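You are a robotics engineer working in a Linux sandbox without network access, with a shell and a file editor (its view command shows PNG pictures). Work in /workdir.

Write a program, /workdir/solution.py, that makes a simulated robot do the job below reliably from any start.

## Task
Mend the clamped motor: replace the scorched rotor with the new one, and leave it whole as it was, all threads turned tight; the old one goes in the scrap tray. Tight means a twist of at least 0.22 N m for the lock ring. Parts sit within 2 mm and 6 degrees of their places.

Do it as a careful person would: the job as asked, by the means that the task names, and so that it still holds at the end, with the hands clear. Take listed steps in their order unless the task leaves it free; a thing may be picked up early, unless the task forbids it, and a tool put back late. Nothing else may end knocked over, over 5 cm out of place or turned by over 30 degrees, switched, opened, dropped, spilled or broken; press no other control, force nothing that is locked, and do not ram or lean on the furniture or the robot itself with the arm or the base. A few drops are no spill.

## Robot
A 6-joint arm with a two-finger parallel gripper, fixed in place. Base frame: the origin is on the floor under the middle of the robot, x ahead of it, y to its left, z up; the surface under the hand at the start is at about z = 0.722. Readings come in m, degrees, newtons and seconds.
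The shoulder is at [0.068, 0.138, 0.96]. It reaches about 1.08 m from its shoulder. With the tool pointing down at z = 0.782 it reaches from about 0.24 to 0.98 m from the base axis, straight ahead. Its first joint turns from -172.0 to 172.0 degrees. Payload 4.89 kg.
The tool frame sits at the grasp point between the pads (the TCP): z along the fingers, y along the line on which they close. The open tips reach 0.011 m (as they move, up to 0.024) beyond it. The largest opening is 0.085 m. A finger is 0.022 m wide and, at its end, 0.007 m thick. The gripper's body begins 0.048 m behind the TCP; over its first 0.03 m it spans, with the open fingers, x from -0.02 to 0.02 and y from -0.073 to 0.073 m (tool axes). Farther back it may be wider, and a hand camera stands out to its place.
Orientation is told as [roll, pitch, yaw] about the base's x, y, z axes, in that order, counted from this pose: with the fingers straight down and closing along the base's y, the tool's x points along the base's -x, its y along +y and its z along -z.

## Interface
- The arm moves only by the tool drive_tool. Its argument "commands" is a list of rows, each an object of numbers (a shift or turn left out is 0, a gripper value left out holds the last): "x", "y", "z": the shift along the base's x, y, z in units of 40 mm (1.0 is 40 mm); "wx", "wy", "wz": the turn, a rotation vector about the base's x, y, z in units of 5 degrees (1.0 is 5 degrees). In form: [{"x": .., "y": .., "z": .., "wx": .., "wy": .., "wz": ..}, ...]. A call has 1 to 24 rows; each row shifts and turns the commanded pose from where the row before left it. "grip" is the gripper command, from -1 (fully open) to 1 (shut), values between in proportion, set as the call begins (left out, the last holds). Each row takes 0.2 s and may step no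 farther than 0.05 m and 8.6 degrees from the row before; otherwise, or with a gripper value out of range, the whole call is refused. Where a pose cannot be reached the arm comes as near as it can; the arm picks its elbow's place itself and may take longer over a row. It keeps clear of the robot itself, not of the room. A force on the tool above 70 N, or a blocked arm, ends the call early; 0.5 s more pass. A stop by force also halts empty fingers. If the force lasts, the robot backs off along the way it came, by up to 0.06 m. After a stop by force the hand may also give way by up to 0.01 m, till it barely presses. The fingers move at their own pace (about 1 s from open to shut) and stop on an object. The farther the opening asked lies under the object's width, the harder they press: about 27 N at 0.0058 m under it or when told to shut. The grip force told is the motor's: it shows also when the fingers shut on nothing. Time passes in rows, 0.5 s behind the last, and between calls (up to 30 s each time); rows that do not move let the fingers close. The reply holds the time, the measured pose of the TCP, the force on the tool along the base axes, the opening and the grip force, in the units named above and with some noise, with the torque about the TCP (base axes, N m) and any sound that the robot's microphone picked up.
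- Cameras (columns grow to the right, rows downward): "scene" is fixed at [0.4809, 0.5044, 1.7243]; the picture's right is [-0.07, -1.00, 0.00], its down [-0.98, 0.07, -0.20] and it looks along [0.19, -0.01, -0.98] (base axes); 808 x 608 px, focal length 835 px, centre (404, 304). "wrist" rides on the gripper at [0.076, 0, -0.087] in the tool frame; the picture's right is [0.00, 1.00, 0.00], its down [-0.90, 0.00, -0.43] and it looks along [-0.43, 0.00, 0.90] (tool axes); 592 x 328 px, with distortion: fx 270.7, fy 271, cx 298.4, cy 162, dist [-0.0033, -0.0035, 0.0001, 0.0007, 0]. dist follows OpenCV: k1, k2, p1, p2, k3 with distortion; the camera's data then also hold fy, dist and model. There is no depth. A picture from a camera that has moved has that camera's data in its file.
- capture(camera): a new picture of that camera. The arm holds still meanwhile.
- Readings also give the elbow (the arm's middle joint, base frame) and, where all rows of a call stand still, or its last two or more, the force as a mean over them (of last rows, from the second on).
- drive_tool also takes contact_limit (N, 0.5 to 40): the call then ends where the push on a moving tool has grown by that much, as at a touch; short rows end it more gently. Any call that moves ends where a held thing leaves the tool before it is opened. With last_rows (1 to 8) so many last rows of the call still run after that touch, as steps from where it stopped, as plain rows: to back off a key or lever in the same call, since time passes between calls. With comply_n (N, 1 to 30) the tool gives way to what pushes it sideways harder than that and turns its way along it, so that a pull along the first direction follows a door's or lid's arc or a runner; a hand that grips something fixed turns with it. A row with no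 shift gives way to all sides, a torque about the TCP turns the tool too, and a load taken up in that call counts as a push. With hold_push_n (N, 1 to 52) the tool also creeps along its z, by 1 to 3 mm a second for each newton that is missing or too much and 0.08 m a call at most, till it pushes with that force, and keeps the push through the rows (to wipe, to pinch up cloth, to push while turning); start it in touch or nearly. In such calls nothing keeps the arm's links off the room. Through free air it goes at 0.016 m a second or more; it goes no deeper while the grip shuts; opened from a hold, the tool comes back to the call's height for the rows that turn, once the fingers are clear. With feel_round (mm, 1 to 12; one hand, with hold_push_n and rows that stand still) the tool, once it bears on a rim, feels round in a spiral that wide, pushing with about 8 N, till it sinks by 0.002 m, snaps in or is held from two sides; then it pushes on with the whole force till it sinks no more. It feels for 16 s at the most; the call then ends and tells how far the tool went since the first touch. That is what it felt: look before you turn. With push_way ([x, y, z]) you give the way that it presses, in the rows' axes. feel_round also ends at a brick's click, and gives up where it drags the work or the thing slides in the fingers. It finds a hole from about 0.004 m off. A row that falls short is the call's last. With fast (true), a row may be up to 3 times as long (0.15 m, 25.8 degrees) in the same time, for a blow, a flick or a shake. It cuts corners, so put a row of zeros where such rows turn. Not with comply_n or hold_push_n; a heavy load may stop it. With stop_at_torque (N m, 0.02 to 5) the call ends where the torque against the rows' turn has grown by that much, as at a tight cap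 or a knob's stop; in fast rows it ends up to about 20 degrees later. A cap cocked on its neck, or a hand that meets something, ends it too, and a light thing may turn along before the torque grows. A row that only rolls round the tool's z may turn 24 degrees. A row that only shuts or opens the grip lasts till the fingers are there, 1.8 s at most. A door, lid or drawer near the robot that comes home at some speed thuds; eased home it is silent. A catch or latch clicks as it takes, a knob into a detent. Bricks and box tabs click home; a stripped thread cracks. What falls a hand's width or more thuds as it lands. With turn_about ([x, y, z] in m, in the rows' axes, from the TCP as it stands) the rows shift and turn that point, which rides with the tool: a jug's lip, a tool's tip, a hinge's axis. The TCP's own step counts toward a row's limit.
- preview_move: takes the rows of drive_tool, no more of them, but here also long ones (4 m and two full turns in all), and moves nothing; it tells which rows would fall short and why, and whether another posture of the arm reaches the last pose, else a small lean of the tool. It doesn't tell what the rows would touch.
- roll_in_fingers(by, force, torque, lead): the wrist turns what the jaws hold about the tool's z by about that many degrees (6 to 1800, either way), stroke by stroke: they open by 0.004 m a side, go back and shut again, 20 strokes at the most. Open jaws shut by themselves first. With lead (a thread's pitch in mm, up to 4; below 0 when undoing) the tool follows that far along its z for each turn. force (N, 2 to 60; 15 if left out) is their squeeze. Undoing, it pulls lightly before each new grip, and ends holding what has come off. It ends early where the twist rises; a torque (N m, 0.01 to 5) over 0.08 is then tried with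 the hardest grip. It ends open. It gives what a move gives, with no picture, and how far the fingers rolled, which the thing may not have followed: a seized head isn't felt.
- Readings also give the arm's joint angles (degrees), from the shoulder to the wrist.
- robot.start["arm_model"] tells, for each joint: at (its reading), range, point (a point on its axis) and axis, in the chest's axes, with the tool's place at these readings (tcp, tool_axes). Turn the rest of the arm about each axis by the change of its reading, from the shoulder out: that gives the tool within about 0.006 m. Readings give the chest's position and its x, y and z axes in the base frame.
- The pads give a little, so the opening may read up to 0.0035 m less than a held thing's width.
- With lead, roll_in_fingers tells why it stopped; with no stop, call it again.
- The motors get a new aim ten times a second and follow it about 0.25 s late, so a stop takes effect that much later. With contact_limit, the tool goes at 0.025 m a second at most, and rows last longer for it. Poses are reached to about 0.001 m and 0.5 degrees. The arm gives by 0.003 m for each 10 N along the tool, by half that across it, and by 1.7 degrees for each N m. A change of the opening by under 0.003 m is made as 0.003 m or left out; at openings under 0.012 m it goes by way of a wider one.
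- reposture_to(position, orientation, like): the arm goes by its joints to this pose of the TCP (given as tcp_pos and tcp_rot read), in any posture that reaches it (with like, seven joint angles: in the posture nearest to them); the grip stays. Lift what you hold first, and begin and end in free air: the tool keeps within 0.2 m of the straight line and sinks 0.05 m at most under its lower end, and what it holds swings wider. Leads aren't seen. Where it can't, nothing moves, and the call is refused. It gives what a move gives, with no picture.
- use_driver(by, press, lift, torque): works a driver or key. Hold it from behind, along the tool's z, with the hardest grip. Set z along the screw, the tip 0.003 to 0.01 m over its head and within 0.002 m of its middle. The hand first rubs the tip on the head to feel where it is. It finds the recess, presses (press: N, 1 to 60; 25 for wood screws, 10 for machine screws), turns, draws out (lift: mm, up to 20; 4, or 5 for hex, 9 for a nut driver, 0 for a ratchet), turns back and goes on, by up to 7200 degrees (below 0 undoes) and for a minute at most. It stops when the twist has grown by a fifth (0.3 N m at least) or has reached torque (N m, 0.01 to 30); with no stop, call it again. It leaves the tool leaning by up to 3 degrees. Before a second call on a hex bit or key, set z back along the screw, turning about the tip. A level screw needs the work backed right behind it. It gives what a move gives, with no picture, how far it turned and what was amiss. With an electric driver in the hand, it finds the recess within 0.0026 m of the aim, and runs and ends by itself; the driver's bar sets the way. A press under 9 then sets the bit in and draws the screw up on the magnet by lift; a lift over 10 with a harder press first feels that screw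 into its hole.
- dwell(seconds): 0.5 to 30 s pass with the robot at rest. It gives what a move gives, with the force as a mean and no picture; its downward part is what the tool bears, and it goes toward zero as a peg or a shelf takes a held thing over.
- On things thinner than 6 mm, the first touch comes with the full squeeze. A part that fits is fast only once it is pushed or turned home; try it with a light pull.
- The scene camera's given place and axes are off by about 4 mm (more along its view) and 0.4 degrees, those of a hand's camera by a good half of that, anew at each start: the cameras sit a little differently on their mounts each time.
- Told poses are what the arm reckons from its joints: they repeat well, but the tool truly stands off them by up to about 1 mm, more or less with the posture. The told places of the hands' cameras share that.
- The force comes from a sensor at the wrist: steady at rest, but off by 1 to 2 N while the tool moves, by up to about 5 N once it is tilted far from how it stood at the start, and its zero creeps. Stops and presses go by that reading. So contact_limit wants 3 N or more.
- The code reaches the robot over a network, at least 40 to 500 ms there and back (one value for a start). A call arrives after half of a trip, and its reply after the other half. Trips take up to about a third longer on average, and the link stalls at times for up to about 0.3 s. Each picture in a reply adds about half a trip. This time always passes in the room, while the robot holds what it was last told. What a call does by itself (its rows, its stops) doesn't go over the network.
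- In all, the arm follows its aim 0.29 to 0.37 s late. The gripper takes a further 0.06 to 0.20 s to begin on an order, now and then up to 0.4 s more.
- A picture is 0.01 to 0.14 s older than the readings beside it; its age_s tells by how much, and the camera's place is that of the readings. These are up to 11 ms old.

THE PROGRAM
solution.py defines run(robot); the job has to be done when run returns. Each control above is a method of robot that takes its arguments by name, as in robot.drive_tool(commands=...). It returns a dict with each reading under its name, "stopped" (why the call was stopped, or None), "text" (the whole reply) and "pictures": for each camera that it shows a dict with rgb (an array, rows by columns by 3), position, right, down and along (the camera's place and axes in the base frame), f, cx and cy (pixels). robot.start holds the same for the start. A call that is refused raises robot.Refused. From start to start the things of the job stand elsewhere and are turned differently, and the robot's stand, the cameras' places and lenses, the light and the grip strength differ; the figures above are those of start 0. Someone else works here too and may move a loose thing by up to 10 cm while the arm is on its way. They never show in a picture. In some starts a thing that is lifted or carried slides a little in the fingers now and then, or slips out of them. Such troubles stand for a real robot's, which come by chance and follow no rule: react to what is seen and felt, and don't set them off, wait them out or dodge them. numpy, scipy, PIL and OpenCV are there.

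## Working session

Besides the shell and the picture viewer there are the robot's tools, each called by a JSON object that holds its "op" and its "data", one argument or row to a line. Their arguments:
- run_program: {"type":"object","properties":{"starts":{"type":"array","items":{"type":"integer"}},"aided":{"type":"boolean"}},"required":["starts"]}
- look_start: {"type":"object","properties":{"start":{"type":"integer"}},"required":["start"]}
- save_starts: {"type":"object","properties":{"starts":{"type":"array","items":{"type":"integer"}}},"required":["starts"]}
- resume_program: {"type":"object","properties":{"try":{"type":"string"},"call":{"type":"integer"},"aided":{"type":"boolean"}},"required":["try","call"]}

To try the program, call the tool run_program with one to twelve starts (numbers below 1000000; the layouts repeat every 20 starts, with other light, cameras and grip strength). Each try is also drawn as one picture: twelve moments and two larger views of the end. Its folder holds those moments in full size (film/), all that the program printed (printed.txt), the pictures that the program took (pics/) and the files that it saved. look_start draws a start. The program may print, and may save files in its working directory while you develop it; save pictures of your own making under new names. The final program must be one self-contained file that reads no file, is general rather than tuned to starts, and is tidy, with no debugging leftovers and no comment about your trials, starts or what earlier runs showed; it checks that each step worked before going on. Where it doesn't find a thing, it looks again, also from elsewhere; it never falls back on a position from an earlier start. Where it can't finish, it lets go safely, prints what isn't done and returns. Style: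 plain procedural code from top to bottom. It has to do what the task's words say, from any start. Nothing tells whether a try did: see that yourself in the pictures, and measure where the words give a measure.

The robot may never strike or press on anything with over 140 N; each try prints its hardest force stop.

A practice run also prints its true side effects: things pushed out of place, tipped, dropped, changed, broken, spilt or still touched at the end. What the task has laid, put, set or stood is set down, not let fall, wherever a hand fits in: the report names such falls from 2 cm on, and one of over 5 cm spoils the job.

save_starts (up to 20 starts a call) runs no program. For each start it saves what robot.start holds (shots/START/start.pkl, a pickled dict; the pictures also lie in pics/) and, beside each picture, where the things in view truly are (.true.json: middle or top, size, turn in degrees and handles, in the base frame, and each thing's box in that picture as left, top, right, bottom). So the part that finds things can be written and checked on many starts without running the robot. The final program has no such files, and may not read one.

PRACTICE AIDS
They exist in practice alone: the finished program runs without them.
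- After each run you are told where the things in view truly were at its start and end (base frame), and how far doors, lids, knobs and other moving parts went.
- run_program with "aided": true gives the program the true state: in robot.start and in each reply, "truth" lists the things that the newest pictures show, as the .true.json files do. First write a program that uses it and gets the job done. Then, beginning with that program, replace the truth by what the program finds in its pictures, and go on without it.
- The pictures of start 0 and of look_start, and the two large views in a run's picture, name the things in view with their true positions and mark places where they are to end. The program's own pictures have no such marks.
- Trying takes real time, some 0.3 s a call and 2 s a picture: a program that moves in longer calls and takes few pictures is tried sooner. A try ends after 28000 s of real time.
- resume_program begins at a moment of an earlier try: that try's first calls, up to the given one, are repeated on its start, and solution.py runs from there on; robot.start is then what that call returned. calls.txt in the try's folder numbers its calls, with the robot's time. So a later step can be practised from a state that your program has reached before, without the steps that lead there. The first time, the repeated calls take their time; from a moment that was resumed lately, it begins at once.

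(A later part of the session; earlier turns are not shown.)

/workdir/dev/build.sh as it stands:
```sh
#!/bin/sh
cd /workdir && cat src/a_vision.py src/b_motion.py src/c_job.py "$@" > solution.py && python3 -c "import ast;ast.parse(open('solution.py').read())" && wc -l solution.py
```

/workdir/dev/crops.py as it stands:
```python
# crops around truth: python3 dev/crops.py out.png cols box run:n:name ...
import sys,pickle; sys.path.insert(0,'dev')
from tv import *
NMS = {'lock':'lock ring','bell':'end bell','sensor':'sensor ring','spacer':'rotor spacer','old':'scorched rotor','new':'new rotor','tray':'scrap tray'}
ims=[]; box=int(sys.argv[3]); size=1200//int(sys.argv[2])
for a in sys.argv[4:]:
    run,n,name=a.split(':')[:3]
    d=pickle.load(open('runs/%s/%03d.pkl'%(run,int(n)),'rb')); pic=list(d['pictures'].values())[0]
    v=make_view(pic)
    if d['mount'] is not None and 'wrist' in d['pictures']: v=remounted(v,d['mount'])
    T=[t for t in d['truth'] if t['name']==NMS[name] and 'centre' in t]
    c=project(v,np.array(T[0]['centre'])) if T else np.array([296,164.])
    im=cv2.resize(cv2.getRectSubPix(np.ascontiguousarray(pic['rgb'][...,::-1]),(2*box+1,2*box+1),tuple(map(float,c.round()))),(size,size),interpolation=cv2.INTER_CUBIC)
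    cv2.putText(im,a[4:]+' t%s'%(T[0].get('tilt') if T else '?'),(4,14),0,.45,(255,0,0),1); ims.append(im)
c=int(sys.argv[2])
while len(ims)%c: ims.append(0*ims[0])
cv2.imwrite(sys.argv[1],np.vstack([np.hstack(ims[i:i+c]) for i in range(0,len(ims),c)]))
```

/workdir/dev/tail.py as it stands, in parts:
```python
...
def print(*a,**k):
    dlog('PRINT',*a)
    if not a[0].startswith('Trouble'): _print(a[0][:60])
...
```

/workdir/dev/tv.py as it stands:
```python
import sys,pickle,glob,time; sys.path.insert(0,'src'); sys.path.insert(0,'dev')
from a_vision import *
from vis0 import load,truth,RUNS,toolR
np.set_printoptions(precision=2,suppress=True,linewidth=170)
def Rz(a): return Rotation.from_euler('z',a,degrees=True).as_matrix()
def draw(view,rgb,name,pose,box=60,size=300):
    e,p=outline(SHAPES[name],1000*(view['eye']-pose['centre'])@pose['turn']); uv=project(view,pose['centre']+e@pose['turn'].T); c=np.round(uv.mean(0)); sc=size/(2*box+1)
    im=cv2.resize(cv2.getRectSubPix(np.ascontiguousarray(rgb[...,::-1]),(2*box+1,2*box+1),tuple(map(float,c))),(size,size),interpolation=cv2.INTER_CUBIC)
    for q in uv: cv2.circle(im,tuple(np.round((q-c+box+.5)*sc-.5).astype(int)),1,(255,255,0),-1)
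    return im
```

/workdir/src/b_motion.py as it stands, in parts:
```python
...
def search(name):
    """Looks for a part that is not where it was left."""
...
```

{"op": "run_program", "data": {
  "starts": [0,5,7,28],
  "aided": true
}}

```text
start 0: the program ran to its end; ended at 502 s after 186 calls; force stops 0; side effects: none; picture: runs/021_start0/film.png
truly, at the start (base frame, m): new rotor middle [0.765, 0.315, 0.778], turned -90.0 degrees; end bell middle [0.685, 0.45, 0.812], turned -90.0 degrees; lock ring middle [0.685, 0.45, 0.799], turned -90.0 degrees; scorched rotor middle [0.685, 0.45, 0.784], turned -90.0 degrees; scrap tray top [0.729, 0.626, 0.726], turned -105.0 degrees; small red bearing middle [0.63, 0.075, 0.726], turned -90.0 degrees; spur retainer middle [0.66, 0.133, 0.729], turned -90.0 degrees; small red bearing middle [0.63, 0.017, 0.726], turned -90.0 degrees; large blue bearing middle [0.69, 0.075, 0.726], turned -90.0 degrees; large blue bearing middle [0.69, 0.017, 0.726], turned -90.0 degrees; gearbox cover middle [0.77, 0.085, 0.737], turned -90.0 degrees
truly, at the end (base frame, m): new rotor middle [0.685, 0.45, 0.784], turned -90.0 degrees; end bell middle [0.685, 0.45, 0.812], turned -90.0 degrees; lock ring middle [0.685, 0.45, 0.799], turned -118.0 degrees; scorched rotor middle [0.724, 0.625, 0.736], turned 72.0 degrees; scrap tray top [0.732, 0.626, 0.726], turned -105.0 degrees; scrap tray middle [0.732, 0.626, 0.734], turned -105.0 degrees; motor leaflet middle [0.965, 0.498, 0.855], turned -97.0 degrees; spur retainer middle [0.66, 0.133, 0.729], turned -90.0 degrees; gearbox cover middle [0.77, 0.085, 0.737], turned -90.0 degrees; large blue bearing middle [0.69, 0.075, 0.726], turned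 -90.0 degrees; small red bearing middle [0.63, 0.075, 0.726], turned -90.0 degrees
The motor is mended.

start 5: the program ran to its end; ended at 489 s after 186 calls; force stops 0; side effects: none; picture: runs/021_start5/film.png
truly, at the start (base frame, m): new rotor middle [0.815, 0.215, 0.778], turned -90.0 degrees; end bell middle [0.735, 0.35, 0.812], turned -90.0 degrees; lock ring middle [0.735, 0.35, 0.799], turned -90.0 degrees; scorched rotor middle [0.735, 0.35, 0.784], turned -90.0 degrees; scrap tray top [0.677, 0.473, 0.726], turned -80.0 degrees
truly, at the end (base frame, m): new rotor middle [0.735, 0.35, 0.784], turned -90.0 degrees; end bell middle [0.735, 0.35, 0.812], turned -90.0 degrees; lock ring middle [0.735, 0.35, 0.799], turned -121.0 degrees; scorched rotor middle [0.675, 0.466, 0.736], turned 101.0 degrees; scrap tray top [0.677, 0.473, 0.726], turned -80.0 degrees; scrap tray middle [0.677, 0.473, 0.734], turned -80.0 degrees; motor leaflet middle [0.99, 0.384, 0.855], turned -88.0 degrees; spur retainer middle [0.71, 0.033, 0.729], turned -90.0 degrees; gearbox cover middle [0.82, -0.015, 0.737], turned -90.0 degrees; large blue bearing middle [0.74, -0.025, 0.726], turned -90.0 degrees
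The motor is mended.

start 7: the program ran to its end; ended at 522 s after 208 calls; force stops 0; side effects: none; picture: runs/021_start7/film.png
truly, at the start (base frame, m): new rotor middle [0.715, 0.265, 0.778], turned -90.0 degrees; end bell middle [0.635, 0.4, 0.812], turned -90.0 degrees; lock ring middle [0.635, 0.4, 0.799], turned -90.0 degrees; scorched rotor middle [0.635, 0.4, 0.784], turned -90.0 degrees; scrap tray top [0.676, 0.575, 0.726], turned -93.0 degrees; spur retainer middle [0.61, 0.083, 0.729], turned -90.0 degrees; small red bearing middle [0.58, 0.025, 0.726], turned -90.0 degrees; large blue bearing middle [0.64, 0.025, 0.726], turned -90.0 degrees; gearbox cover middle [0.72, 0.035, 0.737], turned -90.0 degrees; small red bearing middle [0.58, -0.033, 0.726], turned -90.0 degrees; large blue bearing middle [0.64, -0.033, 0.726], turned -90.0 degrees
truly, at the end (base frame, m): new rotor middle [0.635, 0.4, 0.784], turned -96.0 degrees; end bell middle [0.635, 0.4, 0.812], turned -90.0 degrees; lock ring middle [0.635, 0.4, 0.799], turned -155.0 degrees; scorched rotor middle [0.676, 0.569, 0.736], turned 86.0 degrees; scrap tray top [0.676, 0.576, 0.726], turned -93.0 degrees; scrap tray middle [0.676, 0.576, 0.734], turned -93.0 degrees; motor leaflet middle [0.928, 0.434, 0.855], turned -79.0 degrees; spur retainer middle [0.61, 0.083, 0.729], turned -90.0 degrees; gearbox cover middle [0.72, 0.035, 0.737], turned -90.0 degrees; large blue bearing middle [0.64, 0.025, 0.726], turned -90.0 degrees
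The motor is mended.

start 28: the program ran to its end; ended at 493 s after 192 calls; force stops 0; side effects: none; picture: runs/021_start28/film.png
truly, at the start (base frame, m): new rotor middle [0.715, 0.265, 0.778], turned -90.0 degrees; end bell middle [0.635, 0.4, 0.812], turned -90.0 degrees; lock ring middle [0.635, 0.4, 0.799], turned -90.0 degrees; scorched rotor middle [0.635, 0.4, 0.784], turned -90.0 degrees; scrap tray top [0.699, 0.522, 0.726], turned -114.0 degrees; spur retainer middle [0.61, 0.083, 0.729], turned -90.0 degrees; small red bearing middle [0.58, 0.025, 0.726], turned -90.0 degrees; large blue bearing middle [0.64, 0.025, 0.726], turned -90.0 degrees; small red bearing middle [0.58, -0.033, 0.726], turned -90.0 degrees; gearbox cover middle [0.72, 0.035, 0.737], turned -90.0 degrees; large blue bearing middle [0.64, -0.033, 0.726], turned -90.0 degrees
truly, at the end (base frame, m): new rotor middle [0.635, 0.4, 0.784], turned -95.0 degrees; end bell middle [0.635, 0.4, 0.812], turned -90.0 degrees; lock ring middle [0.635, 0.4, 0.799], turned -126.0 degrees; scorched rotor middle [0.696, 0.515, 0.736], turned 64.0 degrees; scrap tray top [0.699, 0.522, 0.726], turned -114.0 degrees; scrap tray middle [0.699, 0.522, 0.734], turned -114.0 degrees; motor leaflet middle [0.927, 0.361, 0.855], turned -100.0 degrees; spur retainer middle [0.61, 0.083, 0.729], turned -90.0 degrees; gearbox cover middle [0.72, 0.035, 0.737], turned -90.0 degrees; large blue bearing middle [0.64, 0.025, 0.726], turned -90.0 degrees
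The motor is mended.
```

```bash
cd /workdir && cat > dev/sum.py <<'E'
import sys,glob,re
for f in sorted(sum([glob.glob('runs/%s/log.txt'%(p if '_' in p else p+'_*')) for p in sys.argv[1:]],[])):
    print('==',f.split('/')[1]); last=None; n=0
    for l in open(f):
        l=l.rstrip().replace(', ',',')
        if l.startswith('  PIC'): n=l.split()[1]
        if l.startswith('FAULT'): print(' ',l)
        elif l.startswith('PRINT'):
            if 'slipped' not in l or not inj: print('  P',l[6:].replace('Trouble trying to ','')[:110])
            inj=False
        elif 'RES inspect' in l: print('   #%s'%n,l[16:].replace('yaw/tilt ','').replace('.0,',',').replace('.0]',']'))
        elif re.match(r'\d+ ',l):
            inj='INJECTED' in l or (globals().get('inj') and 'check_still' in l)
            st=l.split()[1].split('/'); k=[s for s in st if s in('turn_up','rearrange','make_room','pick_lying_rotor')]
            if k and k!=last and st[-1]=='set_gap' and 'pick' in st: print('    >',l.split()[0],'/'.join(k)); last=k
            if not k: last=None
            if 'heard' in l and 'INJ' not in l: print('    H',l.split()[0],l.split()[1][-50:],re.search(r"heard[^']*",l).group(0))
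E
sed -i 's/^FAULT = .*/FAULT = dict(p=0.35, tumble=0.35, most=3, only=None, seed=0)/' dev/tail.py; dev/build.sh dev/tail.py; python3 dev/sum.py 021; grep -h "FIT tray_seen\|FIT scrap\|FIT find_new" runs/021*/log.txt | cut -c1-120
```

```text
1149 solution.py
== 021_start0
  P The motor is mended.
== 021_start28
  P The motor is mended.
== 021_start5
  P The motor is mended.
== 021_start7
  P screw the lock ring tight: the lock ring slipped.
   #46 lock ring [0.5254,0.3631,0.7299] [-141,0] edge 1.81 col 0.96 true [([0.525,0.364,0.729],0)]
  P The motor is mended.
    FIT find_new_rotor rotor top edge 1.13 col 0.95 [0.7644, 0.3153, 0.7975] tilt 0.0 err [-0.6, 0.3, 0.0] ttilt 0
    FIT tray_seen tray edge 1.48 col 0.87 [0.7249, 0.6268, 0.734] tilt 0.0 err [-4.1, 0.8, 0.0] ttilt 0
    FIT tray_seen tray edge 1.53 col 0.73 [0.728, 0.6263, 0.734] tilt 0.0 err [-3.0, 0.3, 0.0] ttilt 0
    FIT scrap old rotor edge 1.29 col 0.94 [0.704, 0.6309, 0.736] tilt 90.0 err [-1.5, -0.2, 0.0] ttilt 90
    FIT find_new_rotor rotor top edge 1.12 col 0.95 [0.7142, 0.2647, 0.7975] tilt 0.0 err [-0.8, -0.3, 0.0] ttilt 0
    FIT tray_seen tray edge 1.48 col 0.82 [0.699, 0.5222, 0.734] tilt 0.0 err [-0.0, 0.2, 0.0] ttilt 0
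    FIT tray_seen tray edge 1.42 col 0.71 [0.698, 0.522, 0.734] tilt 0.0 err [-1.0, 0.0, 0.0] ttilt 0
    FIT scrap old rotor edge 1.28 col 0.94 [0.6782, 0.523, 0.736] tilt 90.0 err [-0.2, -0.4, 0.0] ttilt 90
    FIT find_new_rotor rotor top edge 1.03 col 0.95 [0.8156, 0.2152, 0.7975] tilt 0.0 err [0.6, 0.2, 0.0] ttilt 0
    FIT tray_seen tray edge 1.45 col 0.85 [0.6732, 0.4725, 0.734] tilt 0.0 err [-3.8, -0.5, 0.0] ttilt 0
    FIT tray_seen tray edge 1.35 col 0.73 [0.6768, 0.473, 0.734] tilt 0.0 err [-1.2, -0.0, 0.0] ttilt 0
    FIT scrap old rotor edge 1.28 col 0.93 [0.6558, 0.4628, 0.736] tilt 90.0 err [-0.0, 0.5, 0.0] ttilt 90
    FIT find_new_rotor rotor top edge 1.34 col 0.96 [0.7159, 0.2641, 0.7975] tilt 0.0 err [0.9, -0.9, 0.0] ttilt 0
    FIT tray_seen tray edge 1.71 col 0.79 [0.6742, 0.5739, 0.734] tilt 0.0 err [-1.8, -1.1, 0.0] ttilt 0
    FIT tray_seen tray edge 1.69 col 0.71 [0.6756, 0.5746, 0.734] tilt 0.0 err [-0.4, -0.4, 0.0] ttilt 0
    FIT scrap old rotor edge 1.46 col 0.94 [0.6566, 0.5687, 0.736] tilt 90.0 err [0.0, -1.7, 0.0] ttilt 90
```

{"op": "run_program", "data": {
  "starts": [10,11,12,13,14,15,16,17],
  "aided": true
}}

```text
start 10: the program ran to its end; ended at 789 s after 427 calls; force stops 1, the hardest at 70 N; side effects: none; picture: runs/022_start10/film.png
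truly, at the start (base frame, m): new rotor middle [0.865, 0.165, 0.778], turned -90.0 degrees; end bell middle [0.785, 0.3, 0.812], turned -90.0 degrees; lock ring middle [0.785, 0.3, 0.799], turned -90.0 degrees; scorched rotor middle [0.785, 0.3, 0.784], turned -90.0 degrees; scrap tray top [0.746, 0.441, 0.726], turned -69.0 degrees; small red bearing middle [0.73, -0.075, 0.726], turned -90.0 degrees; spur retainer middle [0.76, -0.017, 0.729], turned -90.0 degrees; small red bearing middle [0.73, -0.133, 0.726], turned -90.0 degrees; large blue bearing middle [0.79, -0.075, 0.726], turned -90.0 degrees; large blue bearing middle [0.79, -0.133, 0.726], turned -90.0 degrees
truly, at the end (base frame, m): new rotor middle [0.865, 0.165, 0.778], turned -90.0 degrees; rotor spacer middle [0.784, 0.3, 0.814], turned -90.0 degrees; sensor ring middle [0.785, 0.3, 0.804], turned -86.0 degrees; end bell middle [0.622, 0.346, 0.734], turned -42.0 degrees; lock ring middle [0.673, 0.262, 0.729], turned -90.0 degrees; scorched rotor middle [0.785, 0.3, 0.784], turned -90.0 degrees; scrap tray top [0.746, 0.441, 0.726], turned -69.0 degrees; scrap tray middle [0.746, 0.441, 0.734], turned -69.0 degrees
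Not done: take off the end bell; take off the sensor ring; t

start 11: the program ran to its end; ended at 609 s after 295 calls; force stops 0; side effects: none; picture: runs/022_start11/film.png
truly, at the start (base frame, m): new rotor middle [0.715, 0.315, 0.778], turned -90.0 degrees; end bell middle [0.635, 0.45, 0.812], turned -90.0 degrees; lock ring middle [0.635, 0.45, 0.799], turned -90.0 degrees; scorched rotor middle [0.635, 0.45, 0.784], turned -90.0 degrees; scrap tray top [0.604, 0.59, 0.726], turned -91.0 degrees; spur retainer middle [0.61, 0.133, 0.729], turned -90.0 degrees; small red bearing middle [0.58, 0.075, 0.726], turned -90.0 degrees; large blue bearing middle [0.64, 0.075, 0.726], turned -90.0 degrees; small red bearing middle [0.58, 0.017, 0.726], turned -90.0 degrees; gearbox cover middle [0.72, 0.085, 0.737], turned -90.0 degrees
truly, at the end (base frame, m): new rotor middle [0.687, 0.45, 0.732], turned 173.0 degrees; rotor spacer middle [0.46, 0.45, 0.726], turned -90.0 degrees; sensor ring middle [0.523, 0.338, 0.726], turned 101.0 degrees; end bell middle [0.51, 0.487, 0.734], turned -90.0 degrees; lock ring middle [0.523, 0.413, 0.729], turned -91.0 degrees; scorched rotor middle [0.602, 0.597, 0.736], turned 89.0 degrees; scrap tray top [0.604, 0.591, 0.726], turned -91.0 degrees; motor leaflet middle [0.894, 0.531, 0.855], turned -87.0 degrees; scrap tray middle [0.604, 0.591, 0.734], turned -91.0 degrees
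Not done: put in the new rotor; put in the spacer; put in th

start 12: the program ran to its end; ended at 1474 s after 584 calls; force stops 0; side effects: none; picture: runs/022_start12/film.png
truly, at the start (base frame, m): new rotor middle [0.765, 0.265, 0.778], turned -90.0 degrees; end bell middle [0.685, 0.4, 0.812], turned -90.0 degrees; lock ring middle [0.685, 0.4, 0.799], turned -90.0 degrees; scorched rotor middle [0.685, 0.4, 0.784], turned -90.0 degrees; scrap tray top [0.698, 0.59, 0.726], turned -66.0 degrees; spur retainer middle [0.66, 0.083, 0.729], turned -90.0 degrees; small red bearing middle [0.63, 0.025, 0.726], turned -90.0 degrees; large blue bearing middle [0.69, 0.025, 0.726], turned -90.0 degrees; small red bearing middle [0.63, -0.033, 0.726], turned -90.0 degrees; large blue bearing middle [0.69, -0.033, 0.726], turned -90.0 degrees; gearbox cover middle [0.77, 0.035, 0.737], turned -90.0 degrees
truly, at the end (base frame, m): new rotor middle [0.765, 0.265, 0.778], turned -90.0 degrees; rotor spacer middle [0.685, 0.4, 0.814], turned -90.0 degrees; sensor ring middle [0.685, 0.4, 0.804], turned -89.0 degrees; end bell middle [0.542, 0.45, 0.742], turned -6.0 degrees; lock ring middle [0.574, 0.362, 0.729], turned -89.0 degrees; scorched rotor middle [0.685, 0.4, 0.784], turned -90.0 degrees; scrap tray top [0.698, 0.59, 0.726], turned -66.0 degrees; large blue bearing middle [0.69, -0.033, 0.726], turned -90.0 degrees; gearbox cover middle [0.77, 0.035, 0.737], turned -90.0 degrees; gearbox case middle [0.825, -0.171, 0.747], turned -90.0 degrees; large blue bearing middle [0.69, 0.025, 0.726], turned -90.0 degrees; small red bearing middle [0.63, -0.033, 0.726], turned -90.0 degrees; small red bearing middle [0.63, 0.025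, 0.726], turned -90.0 degrees; gearbox leaflet middle [1.004, -0.19, 0.855], turned -90.0 degrees; spur retainer middle [0.66, 0.083, 0.729], turned -90.0 degrees
Not done: take off the end bell; take off the sensor ring; t

start 13: the program ran to its end; ended at 791 s after 318 calls; force stops 0; side effects: none; picture: runs/022_start13/film.png
truly, at the start (base frame, m): new rotor middle [0.715, 0.265, 0.778], turned -90.0 degrees; end bell middle [0.635, 0.4, 0.812], turned -90.0 degrees; lock ring middle [0.635, 0.4, 0.799], turned -90.0 degrees; scorched rotor middle [0.635, 0.4, 0.784], turned -90.0 degrees; scrap tray top [0.607, 0.52, 0.726], turned -71.0 degrees; spur retainer middle [0.61, 0.083, 0.729], turned -90.0 degrees; scrap tray middle [0.607, 0.52, 0.734], turned -71.0 degrees; small red bearing middle [0.58, 0.025, 0.726], turned -90.0 degrees; large blue bearing middle [0.64, 0.025, 0.726], turned -90.0 degrees; gearbox cover middle [0.72, 0.035, 0.737], turned -90.0 degrees
truly, at the end (base frame, m): new rotor middle [0.635, 0.4, 0.784], turned -90.0 degrees; end bell middle [0.635, 0.4, 0.812], turned -90.0 degrees; lock ring middle [0.635, 0.4, 0.799], turned -120.0 degrees; scorched rotor middle [0.602, 0.527, 0.736], turned 109.0 degrees; scrap tray top [0.61, 0.521, 0.726], turned -71.0 degrees; scrap tray middle [0.61, 0.521, 0.734], turned -71.0 degrees; motor leaflet middle [0.947, 0.32, 0.855], turned -91.0 degrees; spur retainer middle [0.61, 0.083, 0.729], turned -90.0 degrees; gearbox cover middle [0.72, 0.035, 0.737], turned -90.0 degrees; large blue bearing middle [0.64, 0.025, 0.726], turned -90.0 degrees; small red bearing middle [0.58, 0.025, 0.726], turned -90.0 degrees
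The motor is mended.

start 14: the program ran to its end; ended at 371 s after 258 calls; force stops 0; side effects: mo old rotor is still touched; picture: runs/022_start14/film.png
truly, at the start (base frame, m): new rotor middle [0.865, 0.315, 0.778], turned -90.0 degrees; end bell middle [0.785, 0.45, 0.812], turned -90.0 degrees; lock ring middle [0.785, 0.45, 0.799], turned -90.0 degrees; scorched rotor middle [0.785, 0.45, 0.784], turned -90.0 degrees; scrap tray top [0.835, 0.612, 0.726], turned -105.0 degrees
truly, at the end (base frame, m): new rotor middle [0.865, 0.315, 0.778], turned -90.0 degrees; sensor ring middle [0.672, 0.337, 0.726], turned -91.0 degrees; end bell middle [0.672, 0.5, 0.734], turned -90.0 degrees; lock ring middle [0.594, 0.4, 0.729], turned -84.0 degrees; scorched rotor middle [0.632, 0.708, 0.915], turned 171.0 degrees; scrap tray top [0.835, 0.612, 0.726], turned -105.0 degrees; scrap tray middle [0.835, 0.612, 0.734], turned -105.0 degrees
Not done: lay the old rotor in the tray; put in the new roto

start 15: the program ran to its end; ended at 751 s after 284 calls; force stops 0; side effects: none; picture: runs/022_start15/film.png
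truly, at the start (base frame, m): new rotor middle [0.715, 0.215, 0.778], turned -90.0 degrees; end bell middle [0.635, 0.35, 0.812], turned -90.0 degrees; lock ring middle [0.635, 0.35, 0.799], turned -90.0 degrees; scorched rotor middle [0.635, 0.35, 0.784], turned -90.0 degrees; scrap tray top [0.576, 0.48, 0.726], turned -100.0 degrees; scrap tray middle [0.576, 0.48, 0.734], turned -100.0 degrees
truly, at the end (base frame, m): new rotor middle [0.635, 0.35, 0.784], turned -90.0 degrees; end bell middle [0.635, 0.35, 0.812], turned -90.0 degrees; lock ring middle [0.635, 0.35, 0.799], turned 19.0 degrees; scorched rotor middle [0.572, 0.483, 0.736], turned 82.0 degrees; scrap tray top [0.576, 0.48, 0.726], turned -100.0 degrees; scrap tray middle [0.576, 0.48, 0.734], turned -100.0 degrees; motor leaflet middle [0.916, 0.323, 0.855], turned -90.0 degrees; spur retainer middle [0.61, 0.033, 0.729], turned -90.0 degrees; gearbox cover middle [0.72, -0.015, 0.737], turned -90.0 degrees; large blue bearing middle [0.64, -0.025, 0.726], turned -90.0 degrees; small red bearing middle [0.58, -0.025, 0.726], turned -90.0 degrees
The motor is mended.

start 16: the program ran to its end; ended at 752 s after 322 calls; force stops 0; side effects: none; picture: runs/022_start16/film.png
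truly, at the start (base frame, m): new rotor middle [0.715, 0.215, 0.778], turned -90.0 degrees; end bell middle [0.635, 0.35, 0.812], turned -90.0 degrees; lock ring middle [0.635, 0.35, 0.799], turned -90.0 degrees; scorched rotor middle [0.635, 0.35, 0.784], turned -90.0 degrees; scrap tray top [0.66, 0.543, 0.726], turned -109.0 degrees
truly, at the end (base frame, m): new rotor middle [0.635, 0.35, 0.784], turned -90.0 degrees; end bell middle [0.635, 0.35, 0.812], turned -90.0 degrees; lock ring middle [0.635, 0.35, 0.799], turned -125.0 degrees; scorched rotor middle [0.66, 0.542, 0.736], turned -108.0 degrees; scrap tray top [0.661, 0.543, 0.726], turned -109.0 degrees; scrap tray middle [0.661, 0.543, 0.734], turned -109.0 degrees; motor leaflet middle [0.923, 0.233, 0.855], turned -98.0 degrees; spur retainer middle [0.61, 0.033, 0.729], turned -90.0 degrees; gearbox cover middle [0.72, -0.015, 0.737], turned -90.0 degrees; large blue bearing middle [0.64, -0.025, 0.726], turned -90.0 degrees
The motor is mended.

start 17: the program ran to its end; ended at 767 s after 355 calls; force stops 0; side effects: none; picture: runs/022_start17/film.png
truly, at the start (base frame, m): new rotor middle [0.865, 0.165, 0.778], turned -90.0 degrees; end bell middle [0.785, 0.3, 0.812], turned -90.0 degrees; lock ring middle [0.785, 0.3, 0.799], turned -90.0 degrees; scorched rotor middle [0.785, 0.3, 0.784], turned -90.0 degrees; scrap tray top [0.82, 0.461, 0.726], turned -77.0 degrees; spur retainer middle [0.76, -0.017, 0.729], turned -90.0 degrees; small red bearing middle [0.73, -0.075, 0.726], turned -90.0 degrees; small red bearing middle [0.73, -0.133, 0.726], turned -90.0 degrees; large blue bearing middle [0.79, -0.075, 0.726], turned -90.0 degrees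; large blue bearing middle [0.79, -0.133, 0.726], turned -90.0 degrees; gearbox cover middle [0.87, -0.065, 0.737], turned -90.0 degrees
truly, at the end (base frame, m): new rotor middle [0.785, 0.3, 0.784], turned -90.0 degrees; end bell middle [0.785, 0.3, 0.812], turned -90.0 degrees; lock ring middle [0.785, 0.3, 0.799], turned -102.0 degrees; scorched rotor middle [0.817, 0.469, 0.736], turned 105.0 degrees; scrap tray top [0.82, 0.462, 0.726], turned -77.0 degrees; scrap tray middle [0.82, 0.462, 0.734], turned -77.0 degrees; motor leaflet middle [1.039, 0.231, 0.855], turned -89.0 degrees; spur retainer middle [0.76, -0.017, 0.729], turned -90.0 degrees; gearbox cover middle [0.87, -0.065, 0.737], turned -90.0 degrees; large blue bearing middle [0.79, -0.075, 0.726], turned -90.0 degrees
The motor is mended.
```

```bash
cd /workdir; python3 dev/sum.py 022 | awk '/^==/{c=0} {c++; if (c<=26) print}' | cut -c1-150
```

```text
== 022_start10
  FAULT end bell take_off row 0 of 7 tumble False [0.6908,0.327,0.8858]
   #19 ('end bell',) None at [0.85,0.291,0.742] true [([0.785,0.3,0.812],0)]
   #19 ('end bell',) None at [0.868,0.493,0.742] true [([0.785,0.3,0.812],0)]
   #20 ('end bell',) None at [0.889,0.168,0.742] true [([0.785,0.3,0.812],0)]
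   #22 ('end bell',) None at [0.821,0.344,0.734] true [([0.785,0.3,0.812],0)]
   #23 ('end bell',) None at [0.576,0.228,0.742] true [([0.785,0.3,0.812],0)]
   #24 ('end bell',) None at [0.799,0.279,0.742] true [([0.785,0.3,0.812],0)]
   #26 ('end bell',) None at [0.819,0.299,0.734] true [([0.785,0.3,0.812],0)]
   #28 ('end bell',) None at [0.513,0.265,0.742] true []
   #29 ('end bell',) None at [0.505,0.418,0.742] true []
   #31 ('end bell',) None at [0.815,0.501,0.742] true []
   #32 ('end bell',) None at [0.836,0.073,0.742] true []
   #35 ('end bell',) None at [0.85,0.238,0.742] true [([0.785,0.3,0.812],0)]
   #36 ('end bell',) None at [0.914,0.308,0.742] true [([0.785,0.3,0.812],0)]
  P take off the end bell: the arm did not get there (None).
  P take off the end bell: the arm did not get there (None).
   #39 ('end bell',) None at [0.851,0.29,0.742] true [([0.785,0.3,0.812],0)]
   #40 ('end bell',) None at [0.889,0.165,0.742] true [([0.785,0.3,0.812],0)]
   #40 ('end bell',) None at [0.873,0.495,0.742] true [([0.785,0.3,0.812],0)]
   #42 ('end bell',) None at [0.821,0.344,0.734] true [([0.785,0.3,0.812],0)]
   #43 ('end bell',) None at [0.574,0.226,0.742] true [([0.785,0.3,0.812],0)]
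   #44 ('end bell',) None at [0.799,0.279,0.742] true [([0.785,0.3,0.812],0)]
   #46 ('end bell',) None at [0.819,0.299,0.734] true [([0.785,0.3,0.812],0)]
   #48 ('end bell',) None at [0.515,0.268,0.742] true []
   #49 ('end bell',) None at [0.504,0.417,0.742] true []
== 022_start11
  FAULT sensor ring take_off row 7 of 9 tumble False [0.5232,0.3369,0.778]
   #23 sensor ring [0.5237,0.369,0.7277] [32,178] edge 1.54 col 0.91 true [([0.523,0.369,0.726],180)]
    > 88 turn_up
   #27 sensor ring [0.486,0.3239,0.7387] [-90,90] edge 1.63 col 0.82 true [([0.486,0.324,0.738],90)]
    > 111 turn_up
  FAULT new rotor put_on row 5 of 7 tumble False [0.6353,0.4499,0.9254]
   #40 ('new rotor',) None at [0.636,0.449,0.804] true [([0.688,0.451,0.732],90)]
   #43 new rotor [0.6885,0.449,0.7333] [-92,90] edge 1.49 col 0.66 true [([0.688,0.451,0.732],90)]
    > 198 rearrange
  P put in the new rotor: the fingers met something on the way to the new rotor.
   #46 new rotor [0.6956,0.4467,0.7282] [-107,79] edge 1.08 col 0.99 true [([0.688,0.451,0.732],90)]
    > 213 rearrange
  P put in the new rotor: the fingers met something on the way to the new rotor.
   #49 new rotor [0.6867,0.4495,0.732] [-92,89] edge 1.41 col 0.72 true [([0.686,0.451,0.732],90)]
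    > 228 rearrange
  P put in the new rotor: the fingers met something on the way to the new rotor.
   #52 new rotor [0.6907,0.4484,0.7349] [-100,89] edge 1.21 col 0.91 true [([0.686,0.451,0.732],90)]
    > 243 rearrange
  P put in the new rotor: the fingers met something on the way to the new rotor.
   #55 new rotor [0.6869,0.4497,0.7316] [-93,88] edge 1.44 col 0.69 true [([0.686,0.451,0.732],90)]
    > 258 rearrange
  P put in the new rotor: the fingers met something on the way to the new rotor.
   #58 new rotor [0.6901,0.4486,0.733] [-98,88] edge 1.24 col 0.85 true [([0.686,0.451,0.732],90)]
    > 275 rearrange
  P put in the new rotor: the fingers met something on the way to the new rotor.
== 022_start12
    H 50 take_off/set_down/travel/move heard: thud
  P take off the end bell: the end bell slipped.
   #18 end bell [0.569,0.4289,0.7346] [-133,179] edge 2.13 col 0.73 true [([0.569,0.43,0.734],180)]
    > 64 turn_up
   #21 ('end bell',) None at [0.704,0.29,0.734] true [([0.542,0.45,0.742],97)]
   #23 ('end bell',) None at [0.72,0.253,0.734] true [([0.542,0.45,0.742],97)]
   #24 ('end bell',) None at [0.827,0.283,0.742] true [([0.542,0.45,0.742],97)]
   #27 ('end bell',) None at [0.778,0.404,0.742] true [([0.542,0.45,0.742],97)]
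   #30 ('end bell',) None at [0.798,0.781,0.742] true [([0.542,0.45,0.742],97)]
   #32 ('end bell',) None at [0.749,0.287,0.742] true [([0.542,0.45,0.742],97)]
   #41 ('end bell',) None at [0.542,0.449,0.742] true [([0.542,0.45,0.742],97)]
   #42 ('end bell',) None at [0.775,0.384,0.742] true [([0.542,0.45,0.742],97)]
   #43 ('end bell',) None at [0.743,-0.002,0.742] true [([0.542,0.45,0.742],97)]
   #45 ('end bell',) None at [0.753,-0.078,0.742] true [([0.542,0.45,0.742],97)]
  P take off the end bell: the end bell was not found.
   #47 ('end bell',) None at [0.717,0.295,0.742] true [([0.542,0.45,0.742],97)]
   #48 ('end bell',) None at [0.703,0.605,0.734] true [([0.542,0.45,0.742],97)]
   #52 ('end bell',) None at [0.777,0.405,0.742] true [([0.542,0.45,0.742],97)]
   #54 ('end bell',) None at [0.732,0.216,0.742] true [([0.542,0.45,0.742],97)]
   #56 ('end bell',) None at [0.74,0.179,0.734] true [([0.542,0.45,0.742],97)]
   #58 ('end bell',) None at [0.81,0.411,0.742] true [([0.542,0.45,0.742],97)]
   #60 ('end bell',) None at [0.564,0.008,0.742] true [([0.542,0.45,0.742],97)]
   #67 ('end bell',) None at [0.697,0.377,0.742] true [([0.542,0.45,0.742],97)]
   #71 ('end bell',) None at [0.542,0.449,0.742] true [([0.542,0.45,0.742],97)]
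   #72 ('end bell',) None at [0.772,0.381,0.742] true [([0.542,0.45,0.742],97)]
== 022_start13
  FAULT sensor ring take_off row 2 of 9 tumble True [0.59,0.355,0.8843]
   #22 sensor ring [0.4239,0.4335,0.7278] [-54,176] edge 1.83 col 0.90 true [([0.424,0.433,0.726],180)]
    > 84 turn_up
   #26 sensor ring [0.4838,0.275,0.7388] [-90,91] edge 1.75 col 0.85 true [([0.484,0.275,0.737],90)]
    > 107 turn_up
   #48 sensor ring [0.4657,0.2971,0.7278] [-75,176] edge 1.79 col 0.87 true [([0.466,0.297,0.726],0)]
    > 211 turn_up
   #52 sensor ring [0.4843,0.276,0.7394] [-90,91] edge 1.75 col 0.82 true [([0.485,0.276,0.737],90)]
    > 234 turn_up
  FAULT end bell put_on row 3 of 10 tumble False [0.5512,0.4227,0.8869]
   #62 end bell [0.4963,0.4381,0.735] [100,0] edge 2.35 col 0.77 true []
  P The motor is mended.
== 022_start14
  P lay the old rotor in the tray: the old rotor slipped.
  P lay the old rotor in the tray: the old rotor slipped.
   #26 old rotor [0.634,0.7104,0.7311] [-90,90] edge 1.70 col 0.93 true [([0.635,0.711,0.732],90)]
    > 127 rearrange
  P lay the old rotor in the tray: there is no room to put the old rotor down.
  P lay the old rotor in the tray: the old rotor slipped.
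   #29 old rotor [0.6252,0.728,0.7316] [-97,90] edge 1.67 col 0.96 true [([0.626,0.728,0.732],90)]
    > 210 rearrange
  P lay the old rotor in the tray: there is no room to put the old rotor down.
  P lay the old rotor in the tray: the arm did not get there (None).
  P lay the old rotor in the tray: the arm did not get there (None).
  P lay the old rotor in the tray: the arm did not get there (None).
  P Trouble taking the hand away: the arm did not get there (None).
  P Not done: lay the old rotor in the tray; put in the new rotor; put in the spacer; put in the sensor ring; put 
== 022_start15
  FAULT lock ring take_off row 7 of 9 tumble True [0.5233,0.3119,0.8313]
   #17 lock ring [0.4626,0.2774,0.7318] [-103,22] edge 1.55 col 0.93 true [([0.462,0.277,0.729],180)]
    > 59 turn_up/rearrange
  P screw the lock ring tight: the lock ring slipped.
   #54 lock ring [0.5232,0.3118,0.7315] [-21,179] edge 1.69 col 0.93 true [([0.522,0.311,0.729],180)]
    > 232 turn_up
   #58 lock ring [0.4886,0.351,0.7485] [-90,91] edge 1.79 col 0.74 true [([0.488,0.35,0.748],90)]
    > 255 turn_up
  P The motor is mended.
== 022_start16
  FAULT spacer take_off row 7 of 9 tumble False [0.4716,0.35,0.7789]
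   #24 spacer [0.4734,0.3499,0.7251] [-176,22] edge 2.07 col 1.00 true [([0.472,0.35,0.726],0)]
    > 97 turn_up/rearrange
  FAULT old rotor scrap row 1 of 24 tumble False [0.6161,0.3747,0.937]
   #30 ('old rotor',) None at [0.635,0.35,0.804] true []
   #32 ('old rotor',) None at [0.769,0.173,0.732] true []
   #35 ('old rotor',) None at [0.758,0.189,0.732] true []
   #39 old rotor [0.3675,0.129,0.7309] [99,89] edge 1.71 col 0.92 true [([0.368,0.129,0.732],90)]
    > 166 pick_lying_rotor
  FAULT new rotor put_on row 0 of 7 tumble False [0.6824,0.2691,0.9371]
   #45 ('new rotor',) None at [0.749,0.197,0.732] true [([0.715,0.215,0.778],0)]
   #47 ('new rotor',) None at [0.738,0.211,0.732] true [([0.715,0.215,0.778],0)]
   #55 ('new rotor',) None at [0.739,0.17,0.732] true [([0.715,0.215,0.778],0)]
   #58 ('new rotor',) None at [0.734,0.192,0.732] true [([0.715,0.215,0.778],0)]
   #62 new rotor [0.7151,0.2149,0.7779] [-149,0] edge 1.52 col 0.98 true [([0.715,0.215,0.778],0)]
  P The motor is mended.
== 022_start17
  FAULT spacer take_off row 4 of 9 tumble True [0.6563,0.3006,0.8862]
   #22 ('spacer',) None at [0.828,0.527,0.729] true [([0.706,0.3,0.726],180)]
   #24 spacer [0.7091,0.3406,0.6258] [63,81] edge 1.29 col 0.82 true [([0.706,0.3,0.726],180)]
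    > 104 turn_up/rearrange/make_room
   #29 spacer [0.7088,0.3016,0.7241] [166,16] edge 2.16 col 1.00 true [([0.706,0.3,0.726],180)]
    > 128 turn_up/rearrange/make_room
   #34 spacer [0.7085,0.3015,0.7262] [173,16] edge 2.10 col 1.00 true [([0.706,0.3,0.726],180)]
    > 146 turn_up/rearrange
  FAULT sensor ring put_on row 1 of 10 tumble True [0.6736,0.1887,0.8872]
   #54 sensor ring [0.6722,0.1711,0.7275] [177,175] edge 1.87 col 0.92 true [([0.671,0.17,0.726],0)]
    > 248 turn_up
   #58 sensor ring [0.6417,0.202,0.7384] [-90,90] edge 1.87 col 0.88 true [([0.64,0.201,0.738],90)]
    > 271 turn_up
  FAULT end bell put_on row 1 of 10 tumble False [0.6739,0.4145,0.8867]
   #68 end bell [0.6489,0.4138,0.7344] [97,1] edge 2.40 col 0.77 true [([0.648,0.413,0.734],0)]
  P The motor is mended.
```

```bash
cd /workdir && python3 dev/crops.py /tmp/o.png 5 36 022_start11:22:sensor 022_start11:23:sensor 022_start13:47:sensor 022_start13:48:sensor 022_start13:26:sensor 022_start12:17:bell 022_start12:18:bell 022_start12:40:bell 022_start12:41:bell 022_start17:68:bell 022_start15:16:lock 022_start15:17:lock 022_start15:53:lock 022_start15:54:lock 021_start7:46:lock 022_start16:23:spacer 022_start16:24:spacer 022_start17:23:spacer 022_start17:24:spacer 022_start17:29:spacer; grep -B6 -A2 "70 N\|force on the tool [^c]" runs/022_start10/log.txt | cut -c1-200 | head -20
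```

```text
273 take_off/locate/search/outlooks/travel/move t=523 [0.565, 0.2992, 1.0325] [0.1, -0.2, -0.2] F [0.2, 0.2, -0.3] gap 0.0851  
  PIC 92 wrist take_off/locate/search/outlooks/look
276 take_off/locate/search/inspect/travel/move t=529 [0.8185, 0.5016, 0.8515] [0.1, 0.1, 89.8] F [0.0, 0.2, 0.2] gap 0.0851  
  PIC 93 wrist take_off/locate/search/inspect/look
    RES inspect ('end bell',) None at [0.819, 0.501, 0.742] true []
  PIC 94 scene take_off/locate/search/outlooks/look
280 take_off/locate/search/inspect/travel/move t=541 [0.2738, 0.4311, 0.8607] [0.2, 0.0, 89.8] F [1.3, -0.4, 2.7] gap 0.0851 stopped in row 20: the force on the tool passed its limit at 70 N (the 
PRINT Trouble trying to take off the end bell: the arm did not get there (stopped in row 20: the force on the tool passed its limit at 70 N (the readings are from after the stop); the commanded pose i
281 let_go/rise/move t=542 [0.2737, 0.4311, 0.8866] [0.0, 0.0, 89.7] F [-0.1, 0.1, -0.5] gap 0.0851  
282 take_off/locate/search/set_gap t=543 [0.2738, 0.4312, 0.8865] [0.0, 0.1, 89.7] F [0.0, 0.2, -0.4] gap 0.0851  
```

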